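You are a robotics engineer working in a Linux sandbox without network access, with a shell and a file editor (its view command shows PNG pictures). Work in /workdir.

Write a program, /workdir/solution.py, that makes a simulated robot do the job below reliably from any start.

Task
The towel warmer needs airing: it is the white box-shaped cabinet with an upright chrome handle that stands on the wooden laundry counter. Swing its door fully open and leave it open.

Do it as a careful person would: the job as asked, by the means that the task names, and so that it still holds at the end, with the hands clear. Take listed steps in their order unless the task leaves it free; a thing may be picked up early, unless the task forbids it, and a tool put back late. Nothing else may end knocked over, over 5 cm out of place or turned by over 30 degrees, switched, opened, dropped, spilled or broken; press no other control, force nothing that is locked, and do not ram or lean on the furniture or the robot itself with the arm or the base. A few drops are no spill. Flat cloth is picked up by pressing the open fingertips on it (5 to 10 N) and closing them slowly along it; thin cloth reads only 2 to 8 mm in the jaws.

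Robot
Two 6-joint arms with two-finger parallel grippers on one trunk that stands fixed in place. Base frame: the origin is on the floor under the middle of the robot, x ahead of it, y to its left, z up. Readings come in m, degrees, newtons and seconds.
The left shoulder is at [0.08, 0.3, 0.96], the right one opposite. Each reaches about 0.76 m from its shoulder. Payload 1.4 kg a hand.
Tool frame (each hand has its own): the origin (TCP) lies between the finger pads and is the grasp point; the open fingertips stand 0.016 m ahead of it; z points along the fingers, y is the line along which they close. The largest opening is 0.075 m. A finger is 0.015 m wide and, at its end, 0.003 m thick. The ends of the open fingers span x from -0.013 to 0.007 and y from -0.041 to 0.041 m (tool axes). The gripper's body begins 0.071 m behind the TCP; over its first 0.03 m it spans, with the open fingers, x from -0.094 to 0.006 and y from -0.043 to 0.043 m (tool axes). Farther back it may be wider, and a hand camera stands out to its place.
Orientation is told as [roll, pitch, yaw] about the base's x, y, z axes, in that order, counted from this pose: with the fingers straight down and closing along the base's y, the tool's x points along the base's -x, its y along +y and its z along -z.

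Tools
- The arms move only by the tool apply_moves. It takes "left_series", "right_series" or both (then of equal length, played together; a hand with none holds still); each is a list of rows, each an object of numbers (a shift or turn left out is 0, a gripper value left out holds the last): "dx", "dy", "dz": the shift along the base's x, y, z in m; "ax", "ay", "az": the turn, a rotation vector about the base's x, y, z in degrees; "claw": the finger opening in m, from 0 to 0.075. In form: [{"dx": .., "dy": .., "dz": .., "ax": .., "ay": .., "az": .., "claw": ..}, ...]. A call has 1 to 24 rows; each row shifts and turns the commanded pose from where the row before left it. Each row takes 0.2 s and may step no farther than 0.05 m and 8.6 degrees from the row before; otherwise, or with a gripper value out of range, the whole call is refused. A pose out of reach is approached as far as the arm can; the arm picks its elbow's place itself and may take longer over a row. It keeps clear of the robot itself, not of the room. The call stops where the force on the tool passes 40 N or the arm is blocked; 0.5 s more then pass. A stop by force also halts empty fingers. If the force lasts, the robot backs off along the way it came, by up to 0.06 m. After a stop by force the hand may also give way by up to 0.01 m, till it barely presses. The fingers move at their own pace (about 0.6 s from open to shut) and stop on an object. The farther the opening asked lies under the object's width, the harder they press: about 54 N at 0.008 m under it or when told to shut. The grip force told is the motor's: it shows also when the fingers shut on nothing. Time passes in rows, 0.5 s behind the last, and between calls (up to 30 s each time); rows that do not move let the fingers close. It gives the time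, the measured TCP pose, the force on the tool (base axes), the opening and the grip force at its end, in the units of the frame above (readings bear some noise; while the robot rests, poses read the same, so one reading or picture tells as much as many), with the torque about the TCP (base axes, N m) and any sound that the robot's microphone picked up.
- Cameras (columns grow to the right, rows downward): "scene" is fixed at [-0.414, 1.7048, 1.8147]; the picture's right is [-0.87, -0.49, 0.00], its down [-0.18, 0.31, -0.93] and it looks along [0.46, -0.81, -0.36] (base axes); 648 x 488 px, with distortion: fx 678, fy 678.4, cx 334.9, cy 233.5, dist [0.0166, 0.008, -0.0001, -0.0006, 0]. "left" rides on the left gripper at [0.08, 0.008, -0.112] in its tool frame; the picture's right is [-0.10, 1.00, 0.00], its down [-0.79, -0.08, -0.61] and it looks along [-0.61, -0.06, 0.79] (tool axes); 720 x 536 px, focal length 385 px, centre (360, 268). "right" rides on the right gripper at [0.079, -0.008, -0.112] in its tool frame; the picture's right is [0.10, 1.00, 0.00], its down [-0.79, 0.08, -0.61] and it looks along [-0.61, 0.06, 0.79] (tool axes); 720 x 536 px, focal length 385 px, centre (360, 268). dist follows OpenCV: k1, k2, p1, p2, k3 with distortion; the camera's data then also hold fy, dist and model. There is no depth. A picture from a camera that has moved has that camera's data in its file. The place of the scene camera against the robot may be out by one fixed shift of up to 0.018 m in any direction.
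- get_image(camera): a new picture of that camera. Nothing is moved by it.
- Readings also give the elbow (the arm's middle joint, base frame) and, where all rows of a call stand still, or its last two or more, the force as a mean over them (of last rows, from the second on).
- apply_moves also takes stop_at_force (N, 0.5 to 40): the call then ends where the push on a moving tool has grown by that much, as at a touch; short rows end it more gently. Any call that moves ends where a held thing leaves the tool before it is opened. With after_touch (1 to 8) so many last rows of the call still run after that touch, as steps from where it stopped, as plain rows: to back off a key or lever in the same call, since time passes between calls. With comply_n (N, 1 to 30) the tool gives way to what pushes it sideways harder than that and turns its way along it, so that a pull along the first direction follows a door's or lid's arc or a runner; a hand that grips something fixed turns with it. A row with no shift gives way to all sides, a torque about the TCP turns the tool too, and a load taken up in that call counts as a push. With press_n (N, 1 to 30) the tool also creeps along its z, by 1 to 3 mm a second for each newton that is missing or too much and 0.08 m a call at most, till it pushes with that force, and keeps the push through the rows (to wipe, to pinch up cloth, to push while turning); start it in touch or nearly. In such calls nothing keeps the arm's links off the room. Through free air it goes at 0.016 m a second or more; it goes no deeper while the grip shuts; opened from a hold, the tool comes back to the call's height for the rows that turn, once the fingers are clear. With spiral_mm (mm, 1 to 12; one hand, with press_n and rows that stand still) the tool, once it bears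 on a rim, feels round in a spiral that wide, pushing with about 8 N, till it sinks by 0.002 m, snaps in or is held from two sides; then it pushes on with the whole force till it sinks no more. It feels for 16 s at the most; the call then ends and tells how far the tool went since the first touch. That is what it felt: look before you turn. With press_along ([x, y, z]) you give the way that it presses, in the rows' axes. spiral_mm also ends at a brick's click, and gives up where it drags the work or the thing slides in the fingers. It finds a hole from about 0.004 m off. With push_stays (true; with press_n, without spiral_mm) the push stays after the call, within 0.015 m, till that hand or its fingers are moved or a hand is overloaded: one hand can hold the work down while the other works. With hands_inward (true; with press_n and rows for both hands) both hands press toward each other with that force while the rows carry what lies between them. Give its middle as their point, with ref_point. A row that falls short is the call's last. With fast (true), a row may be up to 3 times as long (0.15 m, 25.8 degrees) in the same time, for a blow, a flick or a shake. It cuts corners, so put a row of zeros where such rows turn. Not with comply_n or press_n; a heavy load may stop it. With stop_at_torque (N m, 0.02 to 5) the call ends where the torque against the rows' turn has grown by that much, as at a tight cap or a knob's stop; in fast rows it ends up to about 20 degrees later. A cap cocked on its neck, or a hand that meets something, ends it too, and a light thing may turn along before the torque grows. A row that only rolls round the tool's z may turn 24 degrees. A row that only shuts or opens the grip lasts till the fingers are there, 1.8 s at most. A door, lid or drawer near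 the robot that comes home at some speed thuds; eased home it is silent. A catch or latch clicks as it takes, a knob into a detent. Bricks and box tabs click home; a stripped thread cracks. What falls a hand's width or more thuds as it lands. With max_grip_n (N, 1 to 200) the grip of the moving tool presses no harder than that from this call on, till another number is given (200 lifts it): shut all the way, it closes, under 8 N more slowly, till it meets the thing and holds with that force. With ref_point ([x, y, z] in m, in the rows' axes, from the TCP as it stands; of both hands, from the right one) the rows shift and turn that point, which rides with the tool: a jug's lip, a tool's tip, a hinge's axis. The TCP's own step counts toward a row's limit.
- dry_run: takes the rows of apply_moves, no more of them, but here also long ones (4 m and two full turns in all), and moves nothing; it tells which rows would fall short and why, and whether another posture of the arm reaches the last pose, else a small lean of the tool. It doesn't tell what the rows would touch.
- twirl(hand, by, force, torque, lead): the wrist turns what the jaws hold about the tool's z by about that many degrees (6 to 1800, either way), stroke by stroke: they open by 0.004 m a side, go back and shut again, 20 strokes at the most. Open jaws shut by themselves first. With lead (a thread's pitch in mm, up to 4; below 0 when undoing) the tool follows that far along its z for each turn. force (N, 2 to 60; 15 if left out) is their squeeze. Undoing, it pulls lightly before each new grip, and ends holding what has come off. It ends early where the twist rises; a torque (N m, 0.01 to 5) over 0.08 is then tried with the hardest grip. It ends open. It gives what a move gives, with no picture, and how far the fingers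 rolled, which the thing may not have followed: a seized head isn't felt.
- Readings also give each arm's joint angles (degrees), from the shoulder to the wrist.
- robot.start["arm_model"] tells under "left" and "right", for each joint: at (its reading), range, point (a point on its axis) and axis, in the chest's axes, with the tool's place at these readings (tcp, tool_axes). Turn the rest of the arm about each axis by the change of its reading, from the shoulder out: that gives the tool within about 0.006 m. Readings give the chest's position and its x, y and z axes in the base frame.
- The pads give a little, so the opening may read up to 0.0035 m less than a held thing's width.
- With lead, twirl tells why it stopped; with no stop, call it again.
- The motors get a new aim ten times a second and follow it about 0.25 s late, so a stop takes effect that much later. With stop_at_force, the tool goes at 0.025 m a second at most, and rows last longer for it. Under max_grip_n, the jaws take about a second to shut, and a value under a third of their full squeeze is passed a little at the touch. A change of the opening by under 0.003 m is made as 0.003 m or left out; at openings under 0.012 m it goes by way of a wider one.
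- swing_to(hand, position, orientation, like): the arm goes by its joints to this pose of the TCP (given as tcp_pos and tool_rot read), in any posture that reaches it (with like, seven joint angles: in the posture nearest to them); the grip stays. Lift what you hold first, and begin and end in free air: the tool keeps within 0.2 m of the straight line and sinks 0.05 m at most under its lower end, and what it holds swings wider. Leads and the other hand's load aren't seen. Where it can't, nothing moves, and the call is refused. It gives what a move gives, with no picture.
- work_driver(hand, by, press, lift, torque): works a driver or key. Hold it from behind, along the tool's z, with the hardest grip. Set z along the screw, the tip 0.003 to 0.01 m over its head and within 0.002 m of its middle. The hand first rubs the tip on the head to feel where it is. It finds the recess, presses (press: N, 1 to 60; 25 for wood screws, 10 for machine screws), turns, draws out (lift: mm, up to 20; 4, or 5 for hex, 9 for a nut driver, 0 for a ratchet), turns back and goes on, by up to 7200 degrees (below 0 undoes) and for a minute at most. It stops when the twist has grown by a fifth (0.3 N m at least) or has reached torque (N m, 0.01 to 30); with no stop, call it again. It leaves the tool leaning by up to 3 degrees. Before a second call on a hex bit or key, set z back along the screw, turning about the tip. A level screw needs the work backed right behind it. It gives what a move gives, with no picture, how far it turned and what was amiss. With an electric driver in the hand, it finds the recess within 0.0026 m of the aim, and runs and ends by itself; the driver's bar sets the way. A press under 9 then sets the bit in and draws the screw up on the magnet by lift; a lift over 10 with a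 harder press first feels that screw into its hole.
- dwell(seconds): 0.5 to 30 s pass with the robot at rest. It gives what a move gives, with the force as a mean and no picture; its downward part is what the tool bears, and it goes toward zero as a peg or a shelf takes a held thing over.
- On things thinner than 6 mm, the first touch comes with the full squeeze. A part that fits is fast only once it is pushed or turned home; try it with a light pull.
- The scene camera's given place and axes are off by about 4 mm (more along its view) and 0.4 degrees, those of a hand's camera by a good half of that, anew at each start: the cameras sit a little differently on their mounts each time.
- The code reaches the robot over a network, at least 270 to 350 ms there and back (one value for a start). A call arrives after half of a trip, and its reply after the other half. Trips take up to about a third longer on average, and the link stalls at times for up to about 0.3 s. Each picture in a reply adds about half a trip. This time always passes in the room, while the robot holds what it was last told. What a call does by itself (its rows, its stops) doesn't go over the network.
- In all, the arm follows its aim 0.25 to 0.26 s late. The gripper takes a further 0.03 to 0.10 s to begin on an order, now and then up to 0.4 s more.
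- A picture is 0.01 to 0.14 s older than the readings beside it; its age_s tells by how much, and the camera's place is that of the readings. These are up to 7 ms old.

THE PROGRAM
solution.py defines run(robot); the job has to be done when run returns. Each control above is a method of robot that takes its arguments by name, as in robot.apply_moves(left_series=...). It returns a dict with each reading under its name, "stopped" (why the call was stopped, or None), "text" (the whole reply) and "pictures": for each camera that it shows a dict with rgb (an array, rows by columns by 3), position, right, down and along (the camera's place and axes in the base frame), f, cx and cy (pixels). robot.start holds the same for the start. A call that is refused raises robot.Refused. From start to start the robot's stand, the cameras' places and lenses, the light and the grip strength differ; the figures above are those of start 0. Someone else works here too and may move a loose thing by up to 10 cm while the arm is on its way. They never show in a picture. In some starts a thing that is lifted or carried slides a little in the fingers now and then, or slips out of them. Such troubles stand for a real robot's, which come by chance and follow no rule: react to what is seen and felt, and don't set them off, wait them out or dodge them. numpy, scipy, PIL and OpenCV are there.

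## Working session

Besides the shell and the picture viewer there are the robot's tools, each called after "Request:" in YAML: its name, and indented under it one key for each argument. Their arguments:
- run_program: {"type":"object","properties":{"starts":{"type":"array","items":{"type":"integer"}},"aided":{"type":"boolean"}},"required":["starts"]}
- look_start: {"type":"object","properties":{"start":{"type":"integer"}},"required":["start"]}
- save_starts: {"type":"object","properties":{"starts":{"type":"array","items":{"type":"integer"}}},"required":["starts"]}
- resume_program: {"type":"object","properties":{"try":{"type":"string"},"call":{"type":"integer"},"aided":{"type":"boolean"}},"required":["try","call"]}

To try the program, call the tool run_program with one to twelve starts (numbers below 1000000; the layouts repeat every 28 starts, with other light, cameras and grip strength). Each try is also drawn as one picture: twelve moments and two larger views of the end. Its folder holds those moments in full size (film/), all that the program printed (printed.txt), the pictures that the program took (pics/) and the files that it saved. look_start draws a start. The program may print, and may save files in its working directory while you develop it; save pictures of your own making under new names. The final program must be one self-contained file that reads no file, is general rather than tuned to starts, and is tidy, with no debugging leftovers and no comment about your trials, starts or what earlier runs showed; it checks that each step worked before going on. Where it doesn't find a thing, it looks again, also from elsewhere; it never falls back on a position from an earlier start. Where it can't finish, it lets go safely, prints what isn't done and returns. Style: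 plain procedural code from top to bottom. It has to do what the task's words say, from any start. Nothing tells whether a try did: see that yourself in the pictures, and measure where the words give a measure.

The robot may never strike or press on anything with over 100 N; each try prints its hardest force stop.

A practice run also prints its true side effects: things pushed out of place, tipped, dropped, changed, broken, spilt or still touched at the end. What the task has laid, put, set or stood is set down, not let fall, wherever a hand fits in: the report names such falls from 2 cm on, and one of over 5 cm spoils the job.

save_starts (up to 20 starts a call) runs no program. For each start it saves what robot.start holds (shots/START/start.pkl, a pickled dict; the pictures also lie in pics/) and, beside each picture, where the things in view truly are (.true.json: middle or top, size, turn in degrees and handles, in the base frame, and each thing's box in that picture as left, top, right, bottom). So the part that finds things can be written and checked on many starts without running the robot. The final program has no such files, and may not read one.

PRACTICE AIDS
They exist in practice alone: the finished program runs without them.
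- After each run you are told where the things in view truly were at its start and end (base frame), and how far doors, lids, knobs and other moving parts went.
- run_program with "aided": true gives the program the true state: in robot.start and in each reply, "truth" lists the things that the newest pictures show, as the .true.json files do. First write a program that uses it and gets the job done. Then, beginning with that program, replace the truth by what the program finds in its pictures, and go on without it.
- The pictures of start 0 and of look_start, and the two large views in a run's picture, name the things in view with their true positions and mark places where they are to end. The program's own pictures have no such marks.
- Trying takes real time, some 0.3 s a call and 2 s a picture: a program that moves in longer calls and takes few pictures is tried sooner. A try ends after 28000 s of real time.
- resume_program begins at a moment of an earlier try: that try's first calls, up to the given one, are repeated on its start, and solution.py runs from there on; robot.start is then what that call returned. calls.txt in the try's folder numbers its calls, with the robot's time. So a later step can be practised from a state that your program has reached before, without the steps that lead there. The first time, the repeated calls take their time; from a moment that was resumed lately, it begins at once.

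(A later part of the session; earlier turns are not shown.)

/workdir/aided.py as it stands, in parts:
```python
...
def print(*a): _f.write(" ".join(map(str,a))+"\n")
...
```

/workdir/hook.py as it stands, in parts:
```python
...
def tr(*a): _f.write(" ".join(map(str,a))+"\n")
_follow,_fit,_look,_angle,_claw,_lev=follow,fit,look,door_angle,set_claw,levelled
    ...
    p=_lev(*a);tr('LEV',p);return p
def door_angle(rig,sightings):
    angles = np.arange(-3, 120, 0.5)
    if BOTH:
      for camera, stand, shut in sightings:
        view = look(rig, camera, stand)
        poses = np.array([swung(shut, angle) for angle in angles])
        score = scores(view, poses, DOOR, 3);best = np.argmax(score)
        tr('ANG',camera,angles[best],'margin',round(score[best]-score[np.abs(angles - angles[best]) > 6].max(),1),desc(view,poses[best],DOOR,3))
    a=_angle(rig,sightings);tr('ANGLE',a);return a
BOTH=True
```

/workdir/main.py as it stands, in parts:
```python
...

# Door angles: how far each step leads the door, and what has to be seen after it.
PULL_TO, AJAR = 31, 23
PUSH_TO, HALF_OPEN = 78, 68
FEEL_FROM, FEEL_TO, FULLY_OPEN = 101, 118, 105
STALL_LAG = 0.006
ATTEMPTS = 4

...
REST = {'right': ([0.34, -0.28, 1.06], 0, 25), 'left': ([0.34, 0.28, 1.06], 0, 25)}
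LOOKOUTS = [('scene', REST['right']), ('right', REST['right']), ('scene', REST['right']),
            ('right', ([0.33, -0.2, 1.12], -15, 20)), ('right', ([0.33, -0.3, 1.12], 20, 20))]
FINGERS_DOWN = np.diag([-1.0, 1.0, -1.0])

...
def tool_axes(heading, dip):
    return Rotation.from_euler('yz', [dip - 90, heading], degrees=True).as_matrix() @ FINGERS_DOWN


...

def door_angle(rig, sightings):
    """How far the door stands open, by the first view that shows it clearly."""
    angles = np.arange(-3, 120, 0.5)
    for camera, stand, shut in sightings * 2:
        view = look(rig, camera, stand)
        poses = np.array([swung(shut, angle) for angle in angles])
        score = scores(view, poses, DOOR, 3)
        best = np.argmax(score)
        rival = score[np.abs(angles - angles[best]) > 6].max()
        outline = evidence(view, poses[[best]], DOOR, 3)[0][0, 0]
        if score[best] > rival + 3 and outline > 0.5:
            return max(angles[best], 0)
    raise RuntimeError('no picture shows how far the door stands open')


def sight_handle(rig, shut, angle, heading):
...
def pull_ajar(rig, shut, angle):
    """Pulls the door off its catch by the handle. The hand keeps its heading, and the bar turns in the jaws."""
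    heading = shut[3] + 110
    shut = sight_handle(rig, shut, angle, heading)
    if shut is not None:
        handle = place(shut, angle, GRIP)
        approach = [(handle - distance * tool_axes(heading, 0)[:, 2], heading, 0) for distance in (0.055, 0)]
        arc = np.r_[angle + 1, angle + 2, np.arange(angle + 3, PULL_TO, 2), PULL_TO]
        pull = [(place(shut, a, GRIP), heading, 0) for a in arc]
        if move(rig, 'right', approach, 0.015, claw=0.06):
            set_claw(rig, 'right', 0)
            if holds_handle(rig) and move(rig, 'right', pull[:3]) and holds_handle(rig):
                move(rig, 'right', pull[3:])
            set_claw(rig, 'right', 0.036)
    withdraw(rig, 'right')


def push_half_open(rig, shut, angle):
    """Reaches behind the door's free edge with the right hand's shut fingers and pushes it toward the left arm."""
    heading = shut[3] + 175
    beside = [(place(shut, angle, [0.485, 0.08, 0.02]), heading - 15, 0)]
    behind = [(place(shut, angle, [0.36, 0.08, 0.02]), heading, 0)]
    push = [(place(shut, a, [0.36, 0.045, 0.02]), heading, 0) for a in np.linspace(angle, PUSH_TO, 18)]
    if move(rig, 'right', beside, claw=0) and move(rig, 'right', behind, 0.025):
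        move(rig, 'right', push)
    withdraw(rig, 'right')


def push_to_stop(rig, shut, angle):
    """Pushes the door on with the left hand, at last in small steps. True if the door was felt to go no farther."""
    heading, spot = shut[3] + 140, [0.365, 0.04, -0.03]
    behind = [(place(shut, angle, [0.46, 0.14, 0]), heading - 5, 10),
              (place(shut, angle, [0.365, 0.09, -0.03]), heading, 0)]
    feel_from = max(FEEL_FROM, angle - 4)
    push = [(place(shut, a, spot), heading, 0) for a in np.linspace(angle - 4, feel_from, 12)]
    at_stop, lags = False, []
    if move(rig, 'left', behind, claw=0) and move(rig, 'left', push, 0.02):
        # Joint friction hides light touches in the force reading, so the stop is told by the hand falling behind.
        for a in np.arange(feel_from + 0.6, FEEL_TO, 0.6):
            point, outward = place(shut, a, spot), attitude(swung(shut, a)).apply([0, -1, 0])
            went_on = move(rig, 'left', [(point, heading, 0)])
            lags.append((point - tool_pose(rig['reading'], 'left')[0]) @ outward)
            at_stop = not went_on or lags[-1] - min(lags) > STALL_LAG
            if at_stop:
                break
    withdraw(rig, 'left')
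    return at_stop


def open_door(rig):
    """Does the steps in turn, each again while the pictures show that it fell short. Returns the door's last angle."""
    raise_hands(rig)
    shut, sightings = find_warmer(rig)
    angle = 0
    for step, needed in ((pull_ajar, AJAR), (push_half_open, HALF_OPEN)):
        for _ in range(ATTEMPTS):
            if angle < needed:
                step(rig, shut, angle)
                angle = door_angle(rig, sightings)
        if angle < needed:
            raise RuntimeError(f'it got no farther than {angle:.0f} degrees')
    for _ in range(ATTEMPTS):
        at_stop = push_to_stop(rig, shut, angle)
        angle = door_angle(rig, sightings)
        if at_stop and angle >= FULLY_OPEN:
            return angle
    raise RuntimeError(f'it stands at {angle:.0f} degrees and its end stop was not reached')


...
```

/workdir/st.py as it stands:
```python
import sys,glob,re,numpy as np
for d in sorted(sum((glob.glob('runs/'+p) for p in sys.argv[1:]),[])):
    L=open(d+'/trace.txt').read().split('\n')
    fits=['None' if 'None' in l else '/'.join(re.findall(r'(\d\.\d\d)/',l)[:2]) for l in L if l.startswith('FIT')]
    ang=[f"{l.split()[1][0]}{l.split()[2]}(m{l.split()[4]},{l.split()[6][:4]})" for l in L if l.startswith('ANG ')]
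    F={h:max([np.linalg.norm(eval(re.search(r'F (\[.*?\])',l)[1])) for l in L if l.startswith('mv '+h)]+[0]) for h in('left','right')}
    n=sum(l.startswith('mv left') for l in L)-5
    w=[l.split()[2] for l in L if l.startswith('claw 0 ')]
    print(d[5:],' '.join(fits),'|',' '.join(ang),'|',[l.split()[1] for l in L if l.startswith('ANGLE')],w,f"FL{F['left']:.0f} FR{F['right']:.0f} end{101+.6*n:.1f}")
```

```bash
cd /workdir; python - <<'E'
s=open('main.py').read()
def rep(a,b):
    global s
    assert s.count(a)==1,a
    s=s.replace(a,b)
rep('''# Door angles: how far each step leads the door, and what has to be seen after it.
PULL_TO, AJAR = 31, 23
PUSH_TO, HALF_OPEN = 78, 68
FEEL_FROM, FEEL_TO, FULLY_OPEN = 101, 118, 105
STALL_LAG = 0.006
''','''# Door angles: where each step should leave the door, and the least that has to be seen after it.
AJAR, LEAST_AJAR = 29, 23
HALF_OPEN, LEAST_HALF_OPEN = 78, 68
FULLY_OPEN, LEAST_FULLY_OPEN = 110, 105
FEEL_FROM, FEEL_TO, FEEL_STEP = 101, 118, 0.6
STALL_LAG = 0.006
''')
rep('''def door_angle(rig, sightings):
    """How far the door stands open, by the first view that shows it clearly."""''','''def door_angle(rig, sightings, expected):
    """How far the door stands open, by the first view that shows it clearly or at least bears out the expected."""''')
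rep('''            return max(angles[best], 0)
''','''            return max(angles[best], 0)
        if abs(angles[best] - expected) < 6:
            return expected
''')
rep("arc = np.r_[angle + 1, angle + 2, np.arange(angle + 3, PULL_TO, 2), PULL_TO]","arc = np.r_[angle + 1, angle + 2, np.linspace(angle + 3, AJAR + 2, 15)]")
rep("np.linspace(angle, PUSH_TO, 18)","np.linspace(angle, HALF_OPEN, 18)")
rep("np.arange(feel_from + 0.6, FEEL_TO, 0.6)","np.arange(feel_from + FEEL_STEP, FEEL_TO, FEEL_STEP)")
rep('''    for step, needed in ((pull_ajar, AJAR), (push_half_open, HALF_OPEN)):
        for _ in range(ATTEMPTS):
            if angle < needed:
                step(rig, shut, angle)
                angle = door_angle(rig, sightings)
        if angle < needed:
''','''    for step, expected, least in ((pull_ajar, AJAR, LEAST_AJAR), (push_half_open, HALF_OPEN, LEAST_HALF_OPEN)):
        for _ in range(ATTEMPTS):
            if angle < least:
                step(rig, shut, angle)
                angle = door_angle(rig, sightings, expected)
        if angle < least:
''')
rep('''        angle = door_angle(rig, sightings)
        if at_stop and angle >= FULLY_OPEN:''','''        angle = door_angle(rig, sightings, FULLY_OPEN)
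        if at_stop and angle >= LEAST_FULLY_OPEN:''')
open('main.py','w').write(s)
h=open('hook.py').read()
h=h.replace("def door_angle(rig,sightings):","def door_angle(rig,sightings,e):").replace("a=_angle(rig,sightings);tr('ANGLE',a);return a","a=_angle(rig,sightings,e);tr('ANGLE',a,'true',true_angle(rig));return a").replace("BOTH=True","""BOTH=False
def true_angle(rig):
    if 'truth' not in rig['robot'].start: return None
    for t in rig['robot'].get_image(camera='scene').get('truth',[]):
        if t['name']=='towel warmer door':return t['now']
""")
open('hook.py','w').write(h)
E
cat > f_slip.py <<'E'

# fault: the first pulls lose the handle part way
_move=move
STATE={'n':0}
def move(rig,hand,path,step=0.04,claw=None):
    if hand=='right' and len(path)==14 and STATE['n']<2:
        k=[[1,4],[2,6],[4,3],[8,14]][int(abs(rig['robot'].start['left_ft_force'][0])*10)%4][STATE['n']];STATE['n']+=1
        if k<14:
            tr('SLIP after',k);_move(rig,hand,path[:k]);_claw(rig,hand,0.04)
            p,R=rig['aim'][hand];_follow(rig,hand,[(p-0.03*R[:,2],R)],0.02);return True
    return _move(rig,hand,path,step,claw)
E
cat main.py hook.py f_slip.py > solution.py
```

```text
(no output)
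```

Request:
run_program:
  starts: [220,221,222,223,224]
  aided: true

```text
start 220: the program ran to its end; ended at 131 s after 84 calls; force stops 0; side effects: none; picture: runs/012_start220/film.png
truly, at the start (base frame, m): towel warmer door middle [0.782, -0.147, 1.079], turned to 0.0 degrees (shut 0.0, open 110.0); blue flannel middle [0.361, -0.515, 0.948], its own corners [[0.359, -0.737, 0.948], [0.574, -0.525, 0.95], [0.365, -0.305, 0.949], [0.15, -0.516, 0.949]], 100% lying open; table ironing board middle [0.331, -0.546, 0.912], turned -135.0 degrees; capsules drawer middle [0.399, -0.519, 0.744], slid to 0.0 (shut 0.0, open 0.37); iron heat dial middle [0.506, -0.739, 0.959], turned to 0.0 degrees (shut 0.0, open 270.0); iron middle [0.516, -0.728, 0.956], turned -135.0 degrees
truly, at the end (base frame, m): towel warmer door middle [0.819, 0.194, 1.079], turned to 110.0 degrees (shut 0.0, open 110.0); blue flannel middle [0.361, -0.515, 0.948], its own corners [[0.359, -0.737, 0.948], [0.574, -0.525, 0.95], [0.365, -0.305, 0.949], [0.15, -0.516, 0.949]], 100% lying open; table ironing board middle [0.331, -0.546, 0.912], turned -135.0 degrees; towel warmer switch middle [0.677, -0.253, 0.914], turned to -7.0 degrees (shut -7.0, open 7.0); capsules drawer middle [0.399, -0.519, 0.744], slid to 0.0 (shut 0.0, open 0.37)
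truly, parts that move: towel warmer door turns from 0 (shut) to 110 (open) degrees: 0 at the start, 0 to 110 on the way, 110 at the end; capsules drawer slides from 0 (shut) to 370 (open) mm: 0 at the start, 0 to 0 on the way, 0 at the end; iron heat dial turns from 0 (shut) to 270 (open) degrees: 0 at the start, 0 to 0 on the way, 0 at the end; towel warmer switch turns from -7 (shut) to 7 (open) degrees: -7 at the start, -7 to -7 on the way, -7 at the end; pegs drawer slides from 0 (shut) to 370 (open) mm: 0 at the start, 0 to 0 on the way, 0 at the end
The towel warmer's door stands at its stop, about 110 degrees open, and the hands are clear.

start 221: the program ran to its end; ended at 131 s after 85 calls; force stops 0; side effects: none; picture: runs/012_start221/film.png
truly, at the start (base frame, m): towel warmer door middle [0.782, -0.218, 1.079], turned to 0.0 degrees (shut 0.0, open 110.0); table ironing board middle [0.331, -0.617, 0.912], turned -135.0 degrees; capsules drawer middle [0.399, -0.59, 0.744], slid to 0.0 (shut 0.0, open 0.37)
truly, at the end (base frame, m): towel warmer door middle [0.819, 0.123, 1.079], turned to 110.0 degrees (shut 0.0, open 110.0); blue flannel middle [0.361, -0.586, 0.948], its own corners [[0.359, -0.808, 0.948], [0.574, -0.596, 0.95], [0.365, -0.375, 0.949], [0.15, -0.587, 0.949]], 100% lying open; table ironing board middle [0.331, -0.617, 0.912], turned -135.0 degrees; towel warmer switch middle [0.677, -0.324, 0.914], turned to -7.0 degrees (shut -7.0, open 7.0); capsules drawer middle [0.399, -0.59, 0.744], slid to 0.0 (shut 0.0, open 0.37)
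truly, parts that move: towel warmer door turns from 0 (shut) to 110 (open) degrees: 0 at the start, 0 to 110 on the way, 110 at the end; capsules drawer slides from 0 (shut) to 370 (open) mm: 0 at the start, 0 to 0 on the way, 0 at the end; towel warmer switch turns from -7 (shut) to 7 (open) degrees: -7 at the start, -7 to -7 on the way, -7 at the end; pegs drawer slides from 0 (shut) to 370 (open) mm: 0 at the start, 0 to 0 on the way, 0 at the end; tumble dryer start button slides from 0 (shut) to 2 (open) mm: -0 at the start, -0 to -0 on the way, -0 at the end; tumble dryer power button slides from 0 (shut) to 2 (open) mm: -0 at the start, -0 to -0 on the way, -0 at the end; tumble dryer program dial turns from 0 (shut) to 315 (open) degrees: -0 at the start, -0 to -0 on the way, -0 at the end
The towel warmer's door stands at its stop, about 110 degrees open, and the hands are clear.

start 222: the program ran to its end; ended at 128 s after 83 calls; force stops 0; side effects: none; picture: runs/012_start222/film.png
truly, at the start (base frame, m): towel warmer door middle [0.782, -0.147, 1.079], turned to 0.0 degrees (shut 0.0, open 110.0); blue flannel middle [0.361, -0.515, 0.948], its own corners [[0.359, -0.737, 0.948], [0.574, -0.525, 0.95], [0.365, -0.305, 0.949], [0.15, -0.516, 0.949]], 100% lying open; table ironing board middle [0.331, -0.546, 0.912], turned -135.0 degrees; capsules drawer middle [0.399, -0.519, 0.744], slid to 0.0 (shut 0.0, open 0.37); iron heat dial middle [0.506, -0.739, 0.959], turned to 0.0 degrees (shut 0.0, open 270.0); iron middle [0.516, -0.728, 0.956], turned -135.0 degrees
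truly, at the end (base frame, m): towel warmer door middle [0.819, 0.194, 1.079], turned to 110.0 degrees (shut 0.0, open 110.0); blue flannel middle [0.361, -0.515, 0.948], its own corners [[0.359, -0.737, 0.948], [0.574, -0.525, 0.95], [0.365, -0.305, 0.949], [0.15, -0.516, 0.949]], 100% lying open; table ironing board middle [0.331, -0.546, 0.912], turned -135.0 degrees; towel warmer switch middle [0.677, -0.253, 0.914], turned to -7.0 degrees (shut -7.0, open 7.0); capsules drawer middle [0.399, -0.519, 0.744], slid to 0.0 (shut 0.0, open 0.37)
truly, parts that move: towel warmer door turns from 0 (shut) to 110 (open) degrees: 0 at the start, 0 to 110 on the way, 110 at the end; capsules drawer slides from 0 (shut) to 370 (open) mm: 0 at the start, 0 to 0 on the way, 0 at the end; iron heat dial turns from 0 (shut) to 270 (open) degrees: 0 at the start, 0 to 0 on the way, 0 at the end; towel warmer switch turns from -7 (shut) to 7 (open) degrees: -7 at the start, -7 to -7 on the way, -7 at the end; pegs drawer slides from 0 (shut) to 370 (open) mm: 0 at the start, 0 to 0 on the way, 0 at the end; tumble dryer start button slides from 0 (shut) to 2 (open) mm: -0 at the start, -0 to -0 on the way, -0 at the end
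The towel warmer's door stands at its stop, about 109 degrees open, and the hands are clear.

start 223: the program ran to its end; ended at 128 s after 83 calls; force stops 0; side effects: none; picture: runs/012_start223/film.png
truly, at the start (base frame, m): towel warmer door middle [0.782, -0.218, 1.079], turned to 0.0 degrees (shut 0.0, open 110.0); blue flannel middle [0.361, -0.586, 0.948], its own corners [[0.359, -0.808, 0.948], [0.574, -0.596, 0.95], [0.365, -0.375, 0.949], [0.15, -0.587, 0.949]], 100% lying open; table ironing board middle [0.331, -0.617, 0.912], turned -135.0 degrees; capsules drawer middle [0.399, -0.59, 0.744], slid to 0.0 (shut 0.0, open 0.37); towel warmer switch middle [0.677, -0.324, 0.914], turned to -7.0 degrees (shut -7.0, open 7.0)
truly, at the end (base frame, m): towel warmer door middle [0.819, 0.123, 1.079], turned to 110.0 degrees (shut 0.0, open 110.0); blue flannel middle [0.361, -0.586, 0.948], its own corners [[0.359, -0.808, 0.948], [0.574, -0.596, 0.95], [0.365, -0.375, 0.949], [0.15, -0.587, 0.949]], 100% lying open; table ironing board middle [0.331, -0.617, 0.912], turned -135.0 degrees; towel warmer switch middle [0.677, -0.324, 0.914], turned to -7.0 degrees (shut -7.0, open 7.0)
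truly, parts that move: towel warmer door turns from 0 (shut) to 110 (open) degrees: 0 at the start, 0 to 110 on the way, 110 at the end; capsules drawer slides from 0 (shut) to 370 (open) mm: 0 at the start, 0 to 0 on the way, 0 at the end; towel warmer switch turns from -7 (shut) to 7 (open) degrees: -7 at the start, -7 to -7 on the way, -7 at the end; pegs drawer slides from 0 (shut) to 370 (open) mm: 0 at the start, 0 to 0 on the way, 0 at the end
The towel warmer's door stands at its stop, about 112 degrees open, and the hands are clear.

start 224: the program ran to its end; ended at 113 s after 69 calls; force stops 0; side effects: none; picture: runs/012_start224/film.png
truly, at the start (base frame, m): towel warmer door middle [0.818, -0.253, 1.079], turned to 0.0 degrees (shut 0.0, open 110.0); blue flannel middle [0.396, -0.621, 0.948], its own corners [[0.394, -0.843, 0.948], [0.609, -0.631, 0.95], [0.401, -0.41, 0.949], [0.185, -0.622, 0.949]], 100% lying open; table ironing board middle [0.366, -0.652, 0.912], turned -135.0 degrees; capsules drawer middle [0.434, -0.625, 0.744], slid to 0.0 (shut 0.0, open 0.37); towel warmer switch middle [0.712, -0.359, 0.914], turned to -7.0 degrees (shut -7.0, open 7.0)
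truly, at the end (base frame, m): towel warmer door middle [0.854, 0.088, 1.079], turned to 110.0 degrees (shut 0.0, open 110.0); blue flannel middle [0.396, -0.621, 0.948], its own corners [[0.394, -0.843, 0.948], [0.609, -0.631, 0.95], [0.401, -0.41, 0.949], [0.185, -0.622, 0.949]], 100% lying open; table ironing board middle [0.366, -0.652, 0.912], turned -135.0 degrees; towel warmer switch middle [0.712, -0.359, 0.914], turned to -7.0 degrees (shut -7.0, open 7.0)
truly, parts that move: towel warmer door turns from 0 (shut) to 110 (open) degrees: 0 at the start, 0 to 110 on the way, 110 at the end; capsules drawer slides from 0 (shut) to 370 (open) mm: 0 at the start, 0 to 0 on the way, 0 at the end; towel warmer switch turns from -7 (shut) to 7 (open) degrees: -7 at the start, -7 to -7 on the way, -7 at the end; pegs drawer slides from 0 (shut) to 370 (open) mm: 0 at the start, 0 to 0 on the way, 0 at the end; tumble dryer start button slides from 0 (shut) to 2 (open) mm: -0 at the start, -0 to -0 on the way, -0 at the end; tumble dryer power button slides from 0 (shut) to 2 (open) mm: -0 at the start, -0 to -0 on the way, -0 at the end; tumble dryer program dial turns from 0 (shut) to 315 (open) degrees: -0 at the start, -0 to -0 on the way, -0 at the end
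The towel warmer's door stands at its stop, about 109 degrees open, and the hands are clear.
```

```bash
cd /workdir; for d in runs/012*; do echo $d; grep -h -E "FIT|ANG|claw 0 |SLIP|stop" $d/trace.txt | tail -n +5 | cut -c1-150; done
```

```text
runs/012_start220
claw 0 0.0111
SLIP after 1
ANGLE 0.0 true -0.0
FIT [  0.619  -0.233   1.083 224.955  -0.822  -0.441]   64.8 0.90/49 0.73/44 0.88/8 1.00/42
FIT [  0.619  -0.236   1.082 224.327  -1.022  -0.476]   53.3 0.97/33 0.69/44 0.89/8 1.00/31
claw 0 0.0114
SLIP after 4
ANGLE 9.0 true 8.8
FIT [  0.584  -0.183   1.084 216.237  -0.878   0.226]   57.0 0.86/43 0.66/44 0.93/7 1.00/44
FIT [  0.584  -0.187   1.082 215.639   0.207   0.175]   40.5 0.71/30 0.60/44 0.87/8 1.00/35
claw 0 0.0111
ANGLE 27.5 true 27.8
ANGLE 78.0 true 79.4
ANGLE 109.5 true 110.0
runs/012_start221
claw 0 0.0117
SLIP after 4
ANGLE 9.0 true 8.6
FIT [  0.575  -0.253   1.1   214.32    2.548  -4.335]   56.8 0.94/45 0.61/44 0.87/6 1.00/42
FIT [  0.573  -0.254   1.095 214.498   3.443  -4.193]   45.3 0.84/29 0.64/44 0.84/8 1.00/35
claw 0 0.0114
SLIP after 3
ANGLE 14.5 true 13.7
FIT [  0.558  -0.222   1.1   209.301   3.048  -4.162]   55.7 0.94/44 0.64/44 0.90/4 1.00/43
FIT [  0.556  -0.224   1.094 209.583   3.542  -3.696]   46.6 0.93/30 0.61/44 0.82/8 1.00/35
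claw 0 0.0114
ANGLE 28.0 true 27.9
ANGLE 78.0 true 78.3
ANGLE 109.5 true 110.0
runs/012_start222
claw 0 0.0114
SLIP after 1
ANGLE 0.0 true -0.0
FIT [  0.625  -0.236   1.072 224.789   0.984   0.347]   63.7 0.89/47 0.73/44 0.90/8 1.00/42
FIT [  0.631  -0.236   1.073 225.297   0.406  -0.134]   54.6 0.94/35 0.71/44 0.88/8 1.00/32
claw 0 0.0114
SLIP after 4
ANGLE 9.0 true 9.1
FIT [  0.591  -0.187   1.074 215.781   1.322   0.572]   58.7 0.89/39 0.69/44 0.95/8 1.00/44
FIT [  0.595  -0.185   1.075 216.565   1.031   0.755]   44.5 0.86/30 0.62/43 0.80/8 1.00/34
claw 0 0.0114
ANGLE 27.5 true 27.7
ANGLE 78.0 true 79.1
ANGLE 109.0 true 110.0
runs/012_start223
claw 0 0.0115
SLIP after 2
ANGLE 5.0 true 5.2
FIT [  0.605  -0.277   1.083 219.476   1.705  -1.359]   59.3 0.90/42 0.70/44 0.89/7 1.00/44
FIT [  0.602  -0.276   1.083 220.017   1.816  -0.621]   47.9 0.87/28 0.65/44 0.95/8 1.00/34
claw 0 0.0115
SLIP after 6
ANGLE 15.5 true 15.7
FIT [  0.569  -0.213   1.083 208.719   1.895  -0.373]   52.6 0.95/37 0.65/44 0.79/5 1.00/43
FIT [  0.571  -0.215   1.084 209.421   1.633  -1.006]   49.4 0.96/29 0.66/43 0.82/8 1.00/36
claw 0 0.0115
ANGLE 28.5 true 28.8
ANGLE 78.0 true 78.8
ANGLE 111.5 true 110.0
runs/012_start224
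claw 0 0.0115
SLIP after 8
ANGLE 16.0 true 16.1
FIT [  0.595  -0.241   1.092 209.438   2.188  -2.336]   52.9 0.95/42 0.64/44 0.80/2 1.00/43
FIT [  0.592  -0.246   1.093 209.42    1.54   -2.442]   48.3 0.92/31 0.64/44 0.79/8 1.00/36
claw 0 0.0118
ANGLE 30.0 true 28.7
ANGLE 78.0 true 78.0
ANGLE 109.0 true 110.0
```

```bash
cd /workdir; cat > f_blind.py <<'E'

# fault: the scene camera shows nothing
_ev=edge_view
def edge_view(picture,on_hand):
    if not on_hand: picture=dict(picture,rgb=np.zeros_like(picture['rgb']))
    return _ev(picture,on_hand)
BOTH=True
E
cat main.py hook.py f_blind.py > solution.py
```

```text
(no output)
```

Request:
run_program:
  starts: [225,226,227,228,229]
  aided: true

```text
start 225: the program ran to its end; ended at 113 s after 68 calls; force stops 0; side effects: none; picture: runs/013_start225/film.png
truly, at the start (base frame, m): towel warmer door middle [0.747, -0.253, 1.079], turned to 0.0 degrees (shut 0.0, open 110.0); towel warmer switch middle [0.642, -0.359, 0.914], turned to -7.0 degrees (shut -7.0, open 7.0); bath salt crystal middle [0.683, -0.111, 0.884], turned 82.0 degrees; bath salt crystal middle [0.712, -0.075, 0.883], turned 68.0 degrees; pegs drawer middle [0.717, -0.272, 0.744], slid to 0.0 (shut 0.0, open 0.37); bath salt crystal middle [0.741, -0.051, 0.884], turned 55.0 degrees; blue flannel middle [0.326, -0.621, 0.948], its own corners [[0.323, -0.843, 0.948], [0.538, -0.631, 0.95], [0.33, -0.41, 0.949], [0.115, -0.622, 0.949]], 100% lying open; table ironing board middle [0.296, -0.652, 0.912], turned -135.0 degrees; capsules drawer middle [0.363, -0.625, 0.744], slid to 0.0 (shut 0.0, open 0.37)
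truly, at the end (base frame, m): towel warmer door middle [0.783, 0.088, 1.079], turned to 110.0 degrees (shut 0.0, open 110.0); towel warmer switch middle [0.642, -0.359, 0.914], turned to -7.0 degrees (shut -7.0, open 7.0); blue flannel middle [0.326, -0.621, 0.948], its own corners [[0.323, -0.843, 0.948], [0.538, -0.631, 0.95], [0.33, -0.41, 0.949], [0.115, -0.622, 0.949]], 100% lying open; table ironing board middle [0.296, -0.652, 0.912], turned -135.0 degrees; bath salt crystal middle [0.683, -0.111, 0.884], turned 82.0 degrees; bath salt crystal middle [0.706, -0.139, 0.883], turned 84.0 degrees
truly, parts that move: towel warmer door turns from 0 (shut) to 110 (open) degrees: 0 at the start, 0 to 110 on the way, 110 at the end; towel warmer switch turns from -7 (shut) to 7 (open) degrees: -7 at the start, -7 to -7 on the way, -7 at the end; pegs drawer slides from 0 (shut) to 370 (open) mm: 0 at the start, 0 to 0 on the way, 0 at the end; capsules drawer slides from 0 (shut) to 370 (open) mm: 0 at the start, 0 to 0 on the way, 0 at the end; tumble dryer start button slides from 0 (shut) to 2 (open) mm: -0 at the start, -0 to -0 on the way, -0 at the end; tumble dryer power button slides from 0 (shut) to 2 (open) mm: -0 at the start, -0 to -0 on the way, -0 at the end; tumble dryer program dial turns from 0 (shut) to 315 (open) degrees: -0 at the start, -0 to -0 on the way, -0 at the end
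The towel warmer's door stands at its stop, about 110 degrees open, and the hands are clear.

start 226: the program ran to its end; ended at 108 s after 67 calls; force stops 0; side effects: none; picture: runs/013_start226/film.png
truly, at the start (base frame, m): towel warmer door middle [0.747, -0.183, 1.079], turned to 0.0 degrees (shut 0.0, open 110.0); blue flannel middle [0.326, -0.55, 0.948], its own corners [[0.323, -0.772, 0.948], [0.538, -0.56, 0.95], [0.33, -0.339, 0.949], [0.115, -0.551, 0.949]], 100% lying open; table ironing board middle [0.296, -0.581, 0.912], turned -135.0 degrees; capsules drawer middle [0.363, -0.554, 0.744], slid to 0.0 (shut 0.0, open 0.37); iron heat dial middle [0.47, -0.774, 0.959], turned to 0.0 degrees (shut 0.0, open 270.0); iron middle [0.481, -0.764, 0.956], turned -135.0 degrees
truly, at the end (base frame, m): towel warmer door middle [0.783, 0.159, 1.079], turned to 110.0 degrees (shut 0.0, open 110.0); blue flannel middle [0.326, -0.55, 0.948], its own corners [[0.323, -0.772, 0.948], [0.538, -0.56, 0.95], [0.33, -0.339, 0.949], [0.115, -0.551, 0.949]], 100% lying open; table ironing board middle [0.296, -0.581, 0.912], turned -135.0 degrees; towel warmer switch middle [0.642, -0.288, 0.914], turned to -7.0 degrees (shut -7.0, open 7.0); capsules drawer middle [0.363, -0.554, 0.744], slid to 0.0 (shut 0.0, open 0.37)
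truly, parts that move: towel warmer door turns from 0 (shut) to 110 (open) degrees: 0 at the start, 0 to 110 on the way, 110 at the end; capsules drawer slides from 0 (shut) to 370 (open) mm: 0 at the start, 0 to 0 on the way, 0 at the end; iron heat dial turns from 0 (shut) to 270 (open) degrees: 0 at the start, 0 to 0 on the way, 0 at the end; towel warmer switch turns from -7 (shut) to 7 (open) degrees: -7 at the start, -7 to -7 on the way, -7 at the end; pegs drawer slides from 0 (shut) to 370 (open) mm: 0 at the start, 0 to 0 on the way, 0 at the end; tumble dryer start button slides from 0 (shut) to 2 (open) mm: -0 at the start, -0 to -0 on the way, -0 at the end; tumble dryer power button slides from 0 (shut) to 2 (open) mm: -0 at the start, -0 to -0 on the way, -0 at the end; tumble dryer program dial turns from 0 (shut) to 315 (open) degrees: -0 at the start, -0 to -0 on the way, -0 at the end
The towel warmer's door stands at its stop, about 112 degrees open, and the hands are clear.

start 227: the program ran to its end; ended at 114 s after 71 calls; force stops 0; side effects: none; picture: runs/013_start227/film.png
truly, at the start (base frame, m): towel warmer door middle [0.818, -0.253, 1.079], turned to 0.0 degrees (shut 0.0, open 110.0); blue flannel middle [0.396, -0.621, 0.948], its own corners [[0.394, -0.843, 0.948], [0.609, -0.631, 0.95], [0.401, -0.41, 0.949], [0.185, -0.622, 0.949]], 100% lying open; table ironing board middle [0.366, -0.652, 0.912], turned -135.0 degrees; capsules drawer middle [0.434, -0.625, 0.744], slid to 0.0 (shut 0.0, open 0.37); towel warmer switch middle [0.712, -0.359, 0.914], turned to -7.0 degrees (shut -7.0, open 7.0)
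truly, at the end (base frame, m): towel warmer door middle [0.854, 0.088, 1.079], turned to 110.0 degrees (shut 0.0, open 110.0); blue flannel middle [0.396, -0.621, 0.948], its own corners [[0.394, -0.843, 0.948], [0.609, -0.631, 0.95], [0.401, -0.41, 0.949], [0.185, -0.622, 0.949]], 100% lying open; table ironing board middle [0.366, -0.652, 0.912], turned -135.0 degrees; towel warmer switch middle [0.712, -0.359, 0.914], turned to -7.0 degrees (shut -7.0, open 7.0)
truly, parts that move: towel warmer door turns from 0 (shut) to 110 (open) degrees: 0 at the start, 0 to 110 on the way, 110 at the end; capsules drawer slides from 0 (shut) to 370 (open) mm: 0 at the start, 0 to 0 on the way, 0 at the end; towel warmer switch turns from -7 (shut) to 7 (open) degrees: -7 at the start, -7 to -7 on the way, -7 at the end; pegs drawer slides from 0 (shut) to 370 (open) mm: 0 at the start, 0 to 0 on the way, 0 at the end; tumble dryer start button slides from 0 (shut) to 2 (open) mm: -0 at the start, -0 to -0 on the way, -0 at the end; tumble dryer power button slides from 0 (shut) to 2 (open) mm: -0 at the start, -0 to -0 on the way, -0 at the end; tumble dryer program dial turns from 0 (shut) to 315 (open) degrees: -0 at the start, -0 to -0 on the way, -0 at the end
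The towel warmer's door stands at its stop, about 112 degrees open, and the hands are clear.

start 228: the program ran to its end; ended at 110 s after 66 calls; force stops 0; side effects: none; picture: runs/013_start228/film.png
truly, at the start (base frame, m): towel warmer door middle [0.747, -0.253, 1.079], turned to 0.0 degrees (shut 0.0, open 110.0); towel warmer switch middle [0.642, -0.359, 0.914], turned to -7.0 degrees (shut -7.0, open 7.0); bath salt crystal middle [0.683, -0.111, 0.884], turned 82.0 degrees; bath salt crystal middle [0.706, -0.139, 0.883], turned 84.0 degrees; bath salt crystal middle [0.712, -0.075, 0.883], turned 68.0 degrees; pegs drawer middle [0.717, -0.272, 0.744], slid to 0.0 (shut 0.0, open 0.37); bath salt crystal middle [0.74, -0.102, 0.883], turned 96.0 degrees; bath salt crystal middle [0.741, -0.051, 0.884], turned 55.0 degrees; blue flannel middle [0.326, -0.621, 0.948], its own corners [[0.323, -0.843, 0.948], [0.538, -0.631, 0.95], [0.33, -0.41, 0.949], [0.115, -0.622, 0.949]], 100% lying open; bath salt crystal middle [0.769, -0.077, 0.883], turned 74.0 degrees; table ironing board middle [0.296, -0.652, 0.912], turned -135.0 degrees; capsules drawer middle [0.363, -0.625, 0.744], slid to 0.0 (shut 0.0, open 0.37)
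truly, at the end (base frame, m): towel warmer door middle [0.783, 0.088, 1.079], turned to 110.0 degrees (shut 0.0, open 110.0); towel warmer switch middle [0.642, -0.359, 0.914], turned to -7.0 degrees (shut -7.0, open 7.0); blue flannel middle [0.326, -0.621, 0.948], its own corners [[0.323, -0.843, 0.948], [0.538, -0.631, 0.95], [0.33, -0.41, 0.949], [0.115, -0.622, 0.949]], 100% lying open; table ironing board middle [0.296, -0.652, 0.912], turned -135.0 degrees; bath salt crystal middle [0.683, -0.111, 0.884], turned 82.0 degrees; bath salt crystal middle [0.706, -0.139, 0.883], turned 84.0 degrees
truly, parts that move: towel warmer door turns from 0 (shut) to 110 (open) degrees: 0 at the start, 0 to 110 on the way, 110 at the end; towel warmer switch turns from -7 (shut) to 7 (open) degrees: -7 at the start, -7 to -7 on the way, -7 at the end; pegs drawer slides from 0 (shut) to 370 (open) mm: 0 at the start, 0 to 0 on the way, 0 at the end; capsules drawer slides from 0 (shut) to 370 (open) mm: 0 at the start, 0 to 0 on the way, 0 at the end; tumble dryer start button slides from 0 (shut) to 2 (open) mm: -0 at the start, -0 to -0 on the way, -0 at the end; tumble dryer power button slides from 0 (shut) to 2 (open) mm: -0 at the start, -0 to -0 on the way, -0 at the end; tumble dryer program dial turns from 0 (shut) to 315 (open) degrees: -0 at the start, -0 to -0 on the way, -0 at the end
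The towel warmer's door stands at its stop, about 110 degrees open, and the hands are clear.

start 229: the program ran to its end; ended at 108 s after 66 calls; force stops 0; side effects: none; picture: runs/013_start229/film.png
truly, at the start (base frame, m): towel warmer door middle [0.747, -0.183, 1.079], turned to 0.0 degrees (shut 0.0, open 110.0); blue flannel middle [0.326, -0.551, 0.948], its own corners [[0.323, -0.772, 0.948], [0.538, -0.561, 0.95], [0.33, -0.34, 0.949], [0.115, -0.551, 0.949]], 100% lying open; table ironing board middle [0.296, -0.581, 0.912], turned -135.0 degrees; capsules drawer middle [0.363, -0.554, 0.744], slid to 0.0 (shut 0.0, open 0.37); iron middle [0.481, -0.764, 0.956], turned -135.0 degrees
truly, at the end (base frame, m): towel warmer door middle [0.783, 0.159, 1.079], turned to 110.0 degrees (shut 0.0, open 110.0); blue flannel middle [0.326, -0.551, 0.948], its own corners [[0.323, -0.772, 0.948], [0.538, -0.561, 0.95], [0.33, -0.34, 0.949], [0.115, -0.551, 0.949]], 100% lying open; table ironing board middle [0.296, -0.581, 0.912], turned -135.0 degrees; towel warmer switch middle [0.642, -0.288, 0.914], turned to -7.0 degrees (shut -7.0, open 7.0); capsules drawer middle [0.363, -0.554, 0.744], slid to 0.0 (shut 0.0, open 0.37)
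truly, parts that move: towel warmer door turns from 0 (shut) to 110 (open) degrees: 0 at the start, 0 to 110 on the way, 110 at the end; capsules drawer slides from 0 (shut) to 370 (open) mm: 0 at the start, 0 to 0 on the way, 0 at the end; towel warmer switch turns from -7 (shut) to 7 (open) degrees: -7 at the start, -7 to -7 on the way, -7 at the end; pegs drawer slides from 0 (shut) to 370 (open) mm: 0 at the start, 0 to 0 on the way, 0 at the end; tumble dryer start button slides from 0 (shut) to 2 (open) mm: -0 at the start, -0 to -0 on the way, -0 at the end; tumble dryer power button slides from 0 (shut) to 2 (open) mm: -0 at the start, -0 to -0 on the way, -0 at the end; tumble dryer program dial turns from 0 (shut) to 315 (open) degrees: -0 at the start, -0 to -0 on the way, -0 at the end
The towel warmer's door stands at its stop, about 110 degrees open, and the hands are clear.
```

```bash
cd /workdir; for d in runs/013*; do echo $d; grep -h -E "FIT|ANG|claw 0 |SLIP|stop" $d/trace.txt | cut -c1-150; done
```

```text
runs/013_start225
FIT None 
FIT [  0.584  -0.344   1.094 224.447   1.847  -2.087]   66.3 0.75/83 0.68/38 0.81/8 1.00/44
FIT None 
FIT [  0.582  -0.336   1.082 224.546   3.288  -1.873]   75.6 0.93/66 0.74/44 0.81/8 1.00/43
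FIT [  0.582  -0.341   1.089 224.457   1.943  -2.93 ]   57.2 0.88/50 0.68/44 0.73/5 1.00/41
FIT [  0.582  -0.341   1.09  225.038   1.956  -2.933]   51.9 1.00/30 0.69/44 0.86/8 1.00/31
claw 0 0.0115
ANG right 24.0 margin 4.4    1.5 0.34/53 0.44/36 0.14/8 0.88/44
ANG right 28.5 margin 23.4   27.7 0.86/36 0.75/44 0.00/0 0.75/41
ANGLE 28.5 true 28.8
ANG right 80.0 margin 7.1   24.0 0.77/31 0.00/0 0.00/0 1.00/37
ANG right 78.0 margin 7.8   24.9 0.78/32 0.00/0 0.00/0 1.00/37
ANGLE 81.0 true 78.9
ANG right 110.0 margin 6.6   27.5 0.83/34 0.00/0 0.00/0 1.00/37
ANG right 110.5 margin 6.9   25.7 0.84/31 0.00/0 0.00/0 1.00/35
ANGLE 110.0 true 110.0
runs/013_start226
FIT None 
FIT [  0.591  -0.267   1.069 225.087  -0.649   1.405]   59.8 0.73/78 0.69/44 0.87/6 0.96/40
FIT None 
FIT [  0.591  -0.273   1.073 224.857  -1.201   1.548]   69.9 0.90/62 0.72/44 0.75/8 1.00/44
FIT [  0.591  -0.272   1.075 224.584  -0.806   1.204]   59.3 0.82/44 0.73/44 0.95/8 1.00/42
FIT [  0.594  -0.271   1.075 224.471  -1.303   1.222]   50.0 0.96/30 0.66/44 0.87/8 1.00/33
claw 0 0.0113
ANG right -3.0 margin 0.7    7.0 0.52/50 0.01/1 0.00/0 0.76/8
ANG right 29.0 margin 31.5   34.4 0.90/41 0.76/44 0.94/8 0.67/43
ANGLE 29 true 28.9
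ANG right 78.5 margin 7.9   27.7 0.90/30 0.00/0 0.00/0 1.00/37
ANG right 77.0 margin 8.5   25.1 0.86/32 0.00/0 0.00/0 1.00/29
ANGLE 78.5 true 77.7
ANG right 112.5 margin 2.3   28.0 0.85/32 0.00/0 0.00/0 1.00/40
ANG right 110.5 margin 5.3   22.9 0.89/29 0.00/0 0.00/0 1.00/24
ANGLE 112.0 true 110.0
runs/013_start227
FIT None 
FIT [  0.647  -0.34    1.106 225.046  -2.781  -2.485]   68.3 0.73/81 0.71/44 0.85/8 1.00/44
FIT None 
FIT [  0.645  -0.339   1.1   224.877  -1.716  -2.579]   74.8 0.84/77 0.73/44 0.81/8 1.00/43
FIT [  0.643  -0.339   1.096 223.974  -2.277  -1.977]   57.0 0.81/51 0.72/44 0.84/5 1.00/41
FIT [  0.64   -0.339   1.092 223.15   -1.933  -1.755]   54.6 0.97/33 0.71/44 0.88/8 1.00/34
claw 0 0.0114
ANG right 28.5 margin 26.5   23.8 0.81/56 0.75/31 0.85/8 0.60/44
ANG right 29.0 margin 45.9   34.3 0.89/42 0.71/44 0.00/0 0.80/42
ANGLE 28.5 true 28.8
ANG right 76.0 margin 8.9   27.5 0.75/40 0.00/0 0.00/0 1.00/38
ANG right 73.0 margin 5.4   23.0 0.64/34 0.00/0 0.00/0 1.00/44
ANGLE 77.0 true 77.2
ANG right 111.0 margin 9.6   36.2 0.90/45 0.00/0 0.00/0 1.00/38
ANG right 103.5 margin 2.9   21.9 0.69/32 0.00/0 0.00/0 1.00/37
ANGLE 111.5 true 110.0
runs/013_start228
FIT None 
FIT [  0.586  -0.353   1.059 222.049   3.726   2.204]   70.3 0.84/78 0.72/29 0.90/8 1.00/43
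FIT None 
FIT [  0.584  -0.352   1.068 222.674   2.361  -0.344]   74.8 0.91/65 0.74/44 0.88/8 1.00/43
FIT [  0.59   -0.346   1.07  222.634   3.011  -0.545]   59.2 0.82/48 0.69/44 0.90/8 1.00/42
FIT [  0.596  -0.341   1.07  223.821   3.471  -0.719]   49.7 0.90/33 0.68/44 0.88/8 1.00/29
claw 0 0.0114
ANG right 29.5 margin 16.7    7.2 0.34/54 0.00/0 0.00/0 0.94/44
ANG right 29.5 margin 37.7   27.8 0.86/39 0.67/44 0.86/6 0.71/43
ANGLE 30.0 true 29.9
ANG right 78.5 margin 10.1   30.6 0.85/36 0.00/0 0.00/0 1.00/42
ANG right 76.0 margin 8.3   24.9 0.70/35 0.00/0 0.00/0 1.00/42
ANGLE 77.5 true 77.2
ANG right 110.0 margin 10.1   31.2 0.80/42 0.00/0 0.00/0 1.00/41
ANG right 108.5 margin 3.7   25.7 0.79/34 0.00/0 0.00/0 1.00/36
ANGLE 109.5 true 110.0
runs/013_start229
FIT None 
FIT [  0.581  -0.268   1.094 224.303   0.989  -1.799]   58.6 0.70/75 0.69/44 0.95/8 0.96/37
FIT None 
FIT [  0.583  -0.268   1.088 224.357   1.701  -1.6  ]   67.0 0.89/66 0.74/44 0.67/1 1.00/44
FIT [  0.58   -0.268   1.086 224.05    1.12   -1.763]   56.5 0.83/46 0.71/44 0.92/5 1.00/42
FIT [  0.581  -0.267   1.084 224.109   1.18   -2.047]   52.3 0.99/31 0.66/44 0.91/8 1.00/32
claw 0 0.0114
ANG right 29.0 margin 7.9   -2.6 0.31/27 0.00/0 0.00/0 0.82/24
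ANG right 29.5 margin 33.1   30.7 0.74/39 0.76/43 0.92/8 0.72/41
ANGLE 29 true 29.2
ANG right 74.5 margin 2.6   20.8 0.81/22 0.00/0 0.00/0 1.00/36
ANG right 76.5 margin 3.8   23.3 0.81/32 0.00/0 0.00/0 1.00/29
ANGLE 75.5 true 78.2
ANG right 106.0 margin 0.3   21.5 0.77/24 0.00/0 0.00/0 1.00/38
ANG right 107.5 margin 1.3   19.8 0.79/29 0.00/0 0.00/0 1.00/24
ANGLE 110 true 110.0
```

```bash
cd /workdir; python - <<'E'
s=open('main.py').read()
a='''LOOKOUTS = [('scene', REST['right']), ('right', REST['right']), ('scene', REST['right']),
            ('right', ([0.33, -0.2, 1.12], -15, 20)), ('right', ([0.33, -0.3, 1.12], 20, 20))]
'''
b='''LOOKOUTS = [('scene', REST['right']), ('right', ([0.33, -0.2, 1.12], -15, 20)),
            ('scene', REST['right']), ('right', REST['right']), ('right', ([0.33, -0.3, 1.12], 20, 20))]
'''
assert a in s
open('main.py','w').write(s.replace(a,b))
E
python - <<'E'
import pickle,json
E
cat > f_misc.py <<'E'

# faults, by mode
_run,_sight,_half,_stop,_move,_ev=run,sight_handle,push_half_open,push_to_stop,move,edge_view
S={'sight':0,'half':0,'stop':0}
def run(robot):
    r=robot.start
    S['mode']=MODES[int(abs(r['left_tcp_pos'][0]*1e4+r['right_tcp_pos'][1]*1e4+r['left_ft_force'][0]*10))%len(MODES)];tr('MODE',S['mode']);print('MODE',S['mode'])
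    _run(robot)
def sight_handle(rig,shut,angle,heading):
    p=_sight(rig,shut,angle,heading);S['sight']+=1;z=tool_axes(heading,0)
    if S['mode']=='miss':
        if S['sight']==1:p[:3]-=0.035*z[:,2]
        if S['sight']==2:p[:3]+=0.035*z[:,2]
    if S['mode']=='never':p[:3]-=0.035*z[:,2]
    return p
def push_half_open(rig,shut,angle):
    S['half']+=1
    if S['mode']=='miss' and S['half']==1:
        global HALF_OPEN
        HALF_OPEN=50;_half(rig,shut,angle);HALF_OPEN=78
    else:_half(rig,shut,angle)
def push_to_stop(rig,shut,angle):
    global FEEL_TO,FEEL_FROM
    S['stop']+=1
    FEEL_FROM,FEEL_TO=101,118
    if S['mode']=='miss' and S['stop']==1:FEEL_FROM,FEEL_TO=90,92
    if S['mode']=='miss' and S['stop']==2:FEEL_TO=107
    return _stop(rig,shut,angle)
def move(rig,hand,path,step=0.04,claw=None):
    if S['mode']=='refused' and len(path)==14: rig['robot'].apply_moves(right_series=[{'dx':1.0}])
    return _move(rig,hand,path,step,claw)
def edge_view(picture,on_hand):
    if S['mode']=='dark': picture=dict(picture,rgb=np.ascontiguousarray(picture['rgb'][::-1]))
    return _ev(picture,on_hand)
E
(cat main.py hook.py f_misc.py; echo "MODES=['miss']") > solution.py
```

```text
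(no output)
```

Request:
run_program:
  starts: [230,231]
  aided: true

```text
start 230: the program ran to its end; ended at 196 s after 123 calls; force stops 1, the hardest at 40 N; side effects: none; picture: runs/014_start230/film.png
truly, at the start (base frame, m): towel warmer door middle [0.818, -0.253, 1.079], turned to 0.0 degrees (shut 0.0, open 110.0); blue flannel middle [0.396, -0.621, 0.948], its own corners [[0.394, -0.843, 0.948], [0.609, -0.631, 0.95], [0.401, -0.41, 0.949], [0.185, -0.622, 0.949]], 100% lying open; table ironing board middle [0.366, -0.652, 0.912], turned -135.0 degrees; capsules drawer middle [0.434, -0.625, 0.744], slid to 0.0 (shut 0.0, open 0.37); towel warmer switch middle [0.712, -0.359, 0.914], turned to -7.0 degrees (shut -7.0, open 7.0)
truly, at the end (base frame, m): towel warmer door middle [0.854, 0.088, 1.079], turned to 110.0 degrees (shut 0.0, open 110.0); blue flannel middle [0.396, -0.621, 0.948], its own corners [[0.394, -0.843, 0.948], [0.609, -0.631, 0.95], [0.401, -0.41, 0.949], [0.185, -0.622, 0.949]], 100% lying open; table ironing board middle [0.366, -0.652, 0.912], turned -135.0 degrees; towel warmer switch middle [0.712, -0.359, 0.914], turned to -7.0 degrees (shut -7.0, open 7.0)
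truly, parts that move: towel warmer door turns from 0 (shut) to 110 (open) degrees: 0 at the start, 0 to 110 on the way, 110 at the end; capsules drawer slides from 0 (shut) to 370 (open) mm: 0 at the start, 0 to 0 on the way, 0 at the end; towel warmer switch turns from -7 (shut) to 7 (open) degrees: -7 at the start, -7 to -7 on the way, -7 at the end; pegs drawer slides from 0 (shut) to 370 (open) mm: 0 at the start, 0 to 0 on the way, 0 at the end
MODE miss
The towel warmer's door stands at its stop, about 110 degrees open, and the hands are clear.

start 231: the program ran to its end; ended at 89 s after 54 calls; force stops 1, the hardest at 40 N; side effects: none; picture: runs/014_start231/film.png
truly, at the start (base frame, m): towel warmer door middle [0.747, -0.253, 1.079], turned to 0.0 degrees (shut 0.0, open 110.0); towel warmer switch middle [0.642, -0.359, 0.914], turned to -7.0 degrees (shut -7.0, open 7.0); bath salt crystal middle [0.683, -0.111, 0.884], turned 82.0 degrees; bath salt crystal middle [0.706, -0.139, 0.883], turned 84.0 degrees; bath salt crystal middle [0.712, -0.075, 0.883], turned 68.0 degrees; pegs drawer middle [0.717, -0.272, 0.744], slid to 0.0 (shut 0.0, open 0.37); bath salt crystal middle [0.74, -0.102, 0.883], turned 96.0 degrees; bath salt crystal middle [0.741, -0.051, 0.884], turned 55.0 degrees; blue flannel middle [0.326, -0.621, 0.948], its own corners [[0.323, -0.843, 0.948], [0.538, -0.631, 0.95], [0.33, -0.41, 0.949], [0.115, -0.622, 0.949]], 100% lying open; bath salt crystal middle [0.769, -0.077, 0.883], turned 74.0 degrees; table ironing board middle [0.296, -0.652, 0.912], turned -135.0 degrees; capsules drawer middle [0.363, -0.625, 0.744], slid to 0.0 (shut 0.0, open 0.37)
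truly, at the end (base frame, m): towel warmer door middle [0.747, -0.253, 1.079], turned to -0.0 degrees (shut 0.0, open 110.0); towel warmer switch middle [0.642, -0.359, 0.914], turned to -7.0 degrees (shut -7.0, open 7.0); blue flannel middle [0.326, -0.621, 0.948], its own corners [[0.323, -0.843, 0.948], [0.538, -0.631, 0.95], [0.33, -0.41, 0.949], [0.115, -0.622, 0.949]], 100% lying open; table ironing board middle [0.296, -0.652, 0.912], turned -135.0 degrees; bath salt crystal middle [0.683, -0.111, 0.884], turned 82.0 degrees; bath salt crystal middle [0.706, -0.139, 0.883], turned 84.0 degrees
truly, parts that move: towel warmer door turns from 0 (shut) to 110 (open) degrees: 0 at the start, 0 to 0 on the way, -0 at the end; towel warmer switch turns from -7 (shut) to 7 (open) degrees: -7 at the start, -7 to -7 on the way, -7 at the end; pegs drawer slides from 0 (shut) to 370 (open) mm: 0 at the start, 0 to 0 on the way, 0 at the end; capsules drawer slides from 0 (shut) to 370 (open) mm: 0 at the start, 0 to 0 on the way, 0 at the end
MODE miss
Not done: the towel warmer's door is not known to be fully open, as it got no farther than 0 degrees.
```

```bash
cd /workdir; for d in runs/014*; do echo $d; grep -h -E "ANG|claw 0 |SLIP|stop" $d/trace.txt | cut -c1-330; done; python st.py '014*'; (cat main.py hook.py f_misc.py; echo "MODES=['never','refused','dark']") > solution.py
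```

```text
runs/014_start230
claw 0 0.0
ANGLE 0.0 true 0.0
claw 0 0.0496
ANGLE 0.0 true -0.0
claw 0 0.0099
mv right 68.0 [ 0.638 -0.323  1.088] err [-9.  2.  0.] F [-0.3, -0.1, -0.8] w 0.0 q [7.4, 20.1, 0.0, 99.4, -27.4, 124.9, 0.7] stopped in row 3 (right hand): the held thing left the tool; the commanded pose is now the measured one
ANGLE 0.0 true -0.0
claw 0 0.0112
ANGLE 28.5 true 28.9
ANGLE 49.5 true 50.2
ANGLE 79.5 true 79.7
ANGLE 91.0 true 91.2
ANGLE 106.0 true 106.3
ANGLE 109.5 true 110.0
runs/014_start231
claw 0 0.0
ANGLE 0.0 true 0.0
claw 0 0.0498
ANGLE 0.0 true -0.0
claw 0 0.0
ANGLE 0.0 true -0.0
claw 0 0.0
ANGLE 0.0 true -0.0
014_start230 0.93/0.82 0.88/0.71 0.85/0.70 0.98/0.71 0.81/0.77 0.99/0.69 0.85/0.78 0.97/0.71 0.81/0.75 0.96/0.68 |  | ['0.0', '0.0', '0.0', '28.5', '49.5', '79.5', '91.0', '106.0', '109.5'] ['0.0', '0.0496', '0.0099', '0.0112'] FL19 FR17 end123.2
014_start231 0.91/0.67 0.93/0.70 0.85/0.67 0.98/0.71 0.83/0.70 0.99/0.71 0.85/0.66 0.98/0.69 0.79/0.71 0.99/0.69 |  | ['0.0', '0.0', '0.0', '0.0'] ['0.0', '0.0498', '0.0', '0.0'] FL4 FR25 end98.6
```

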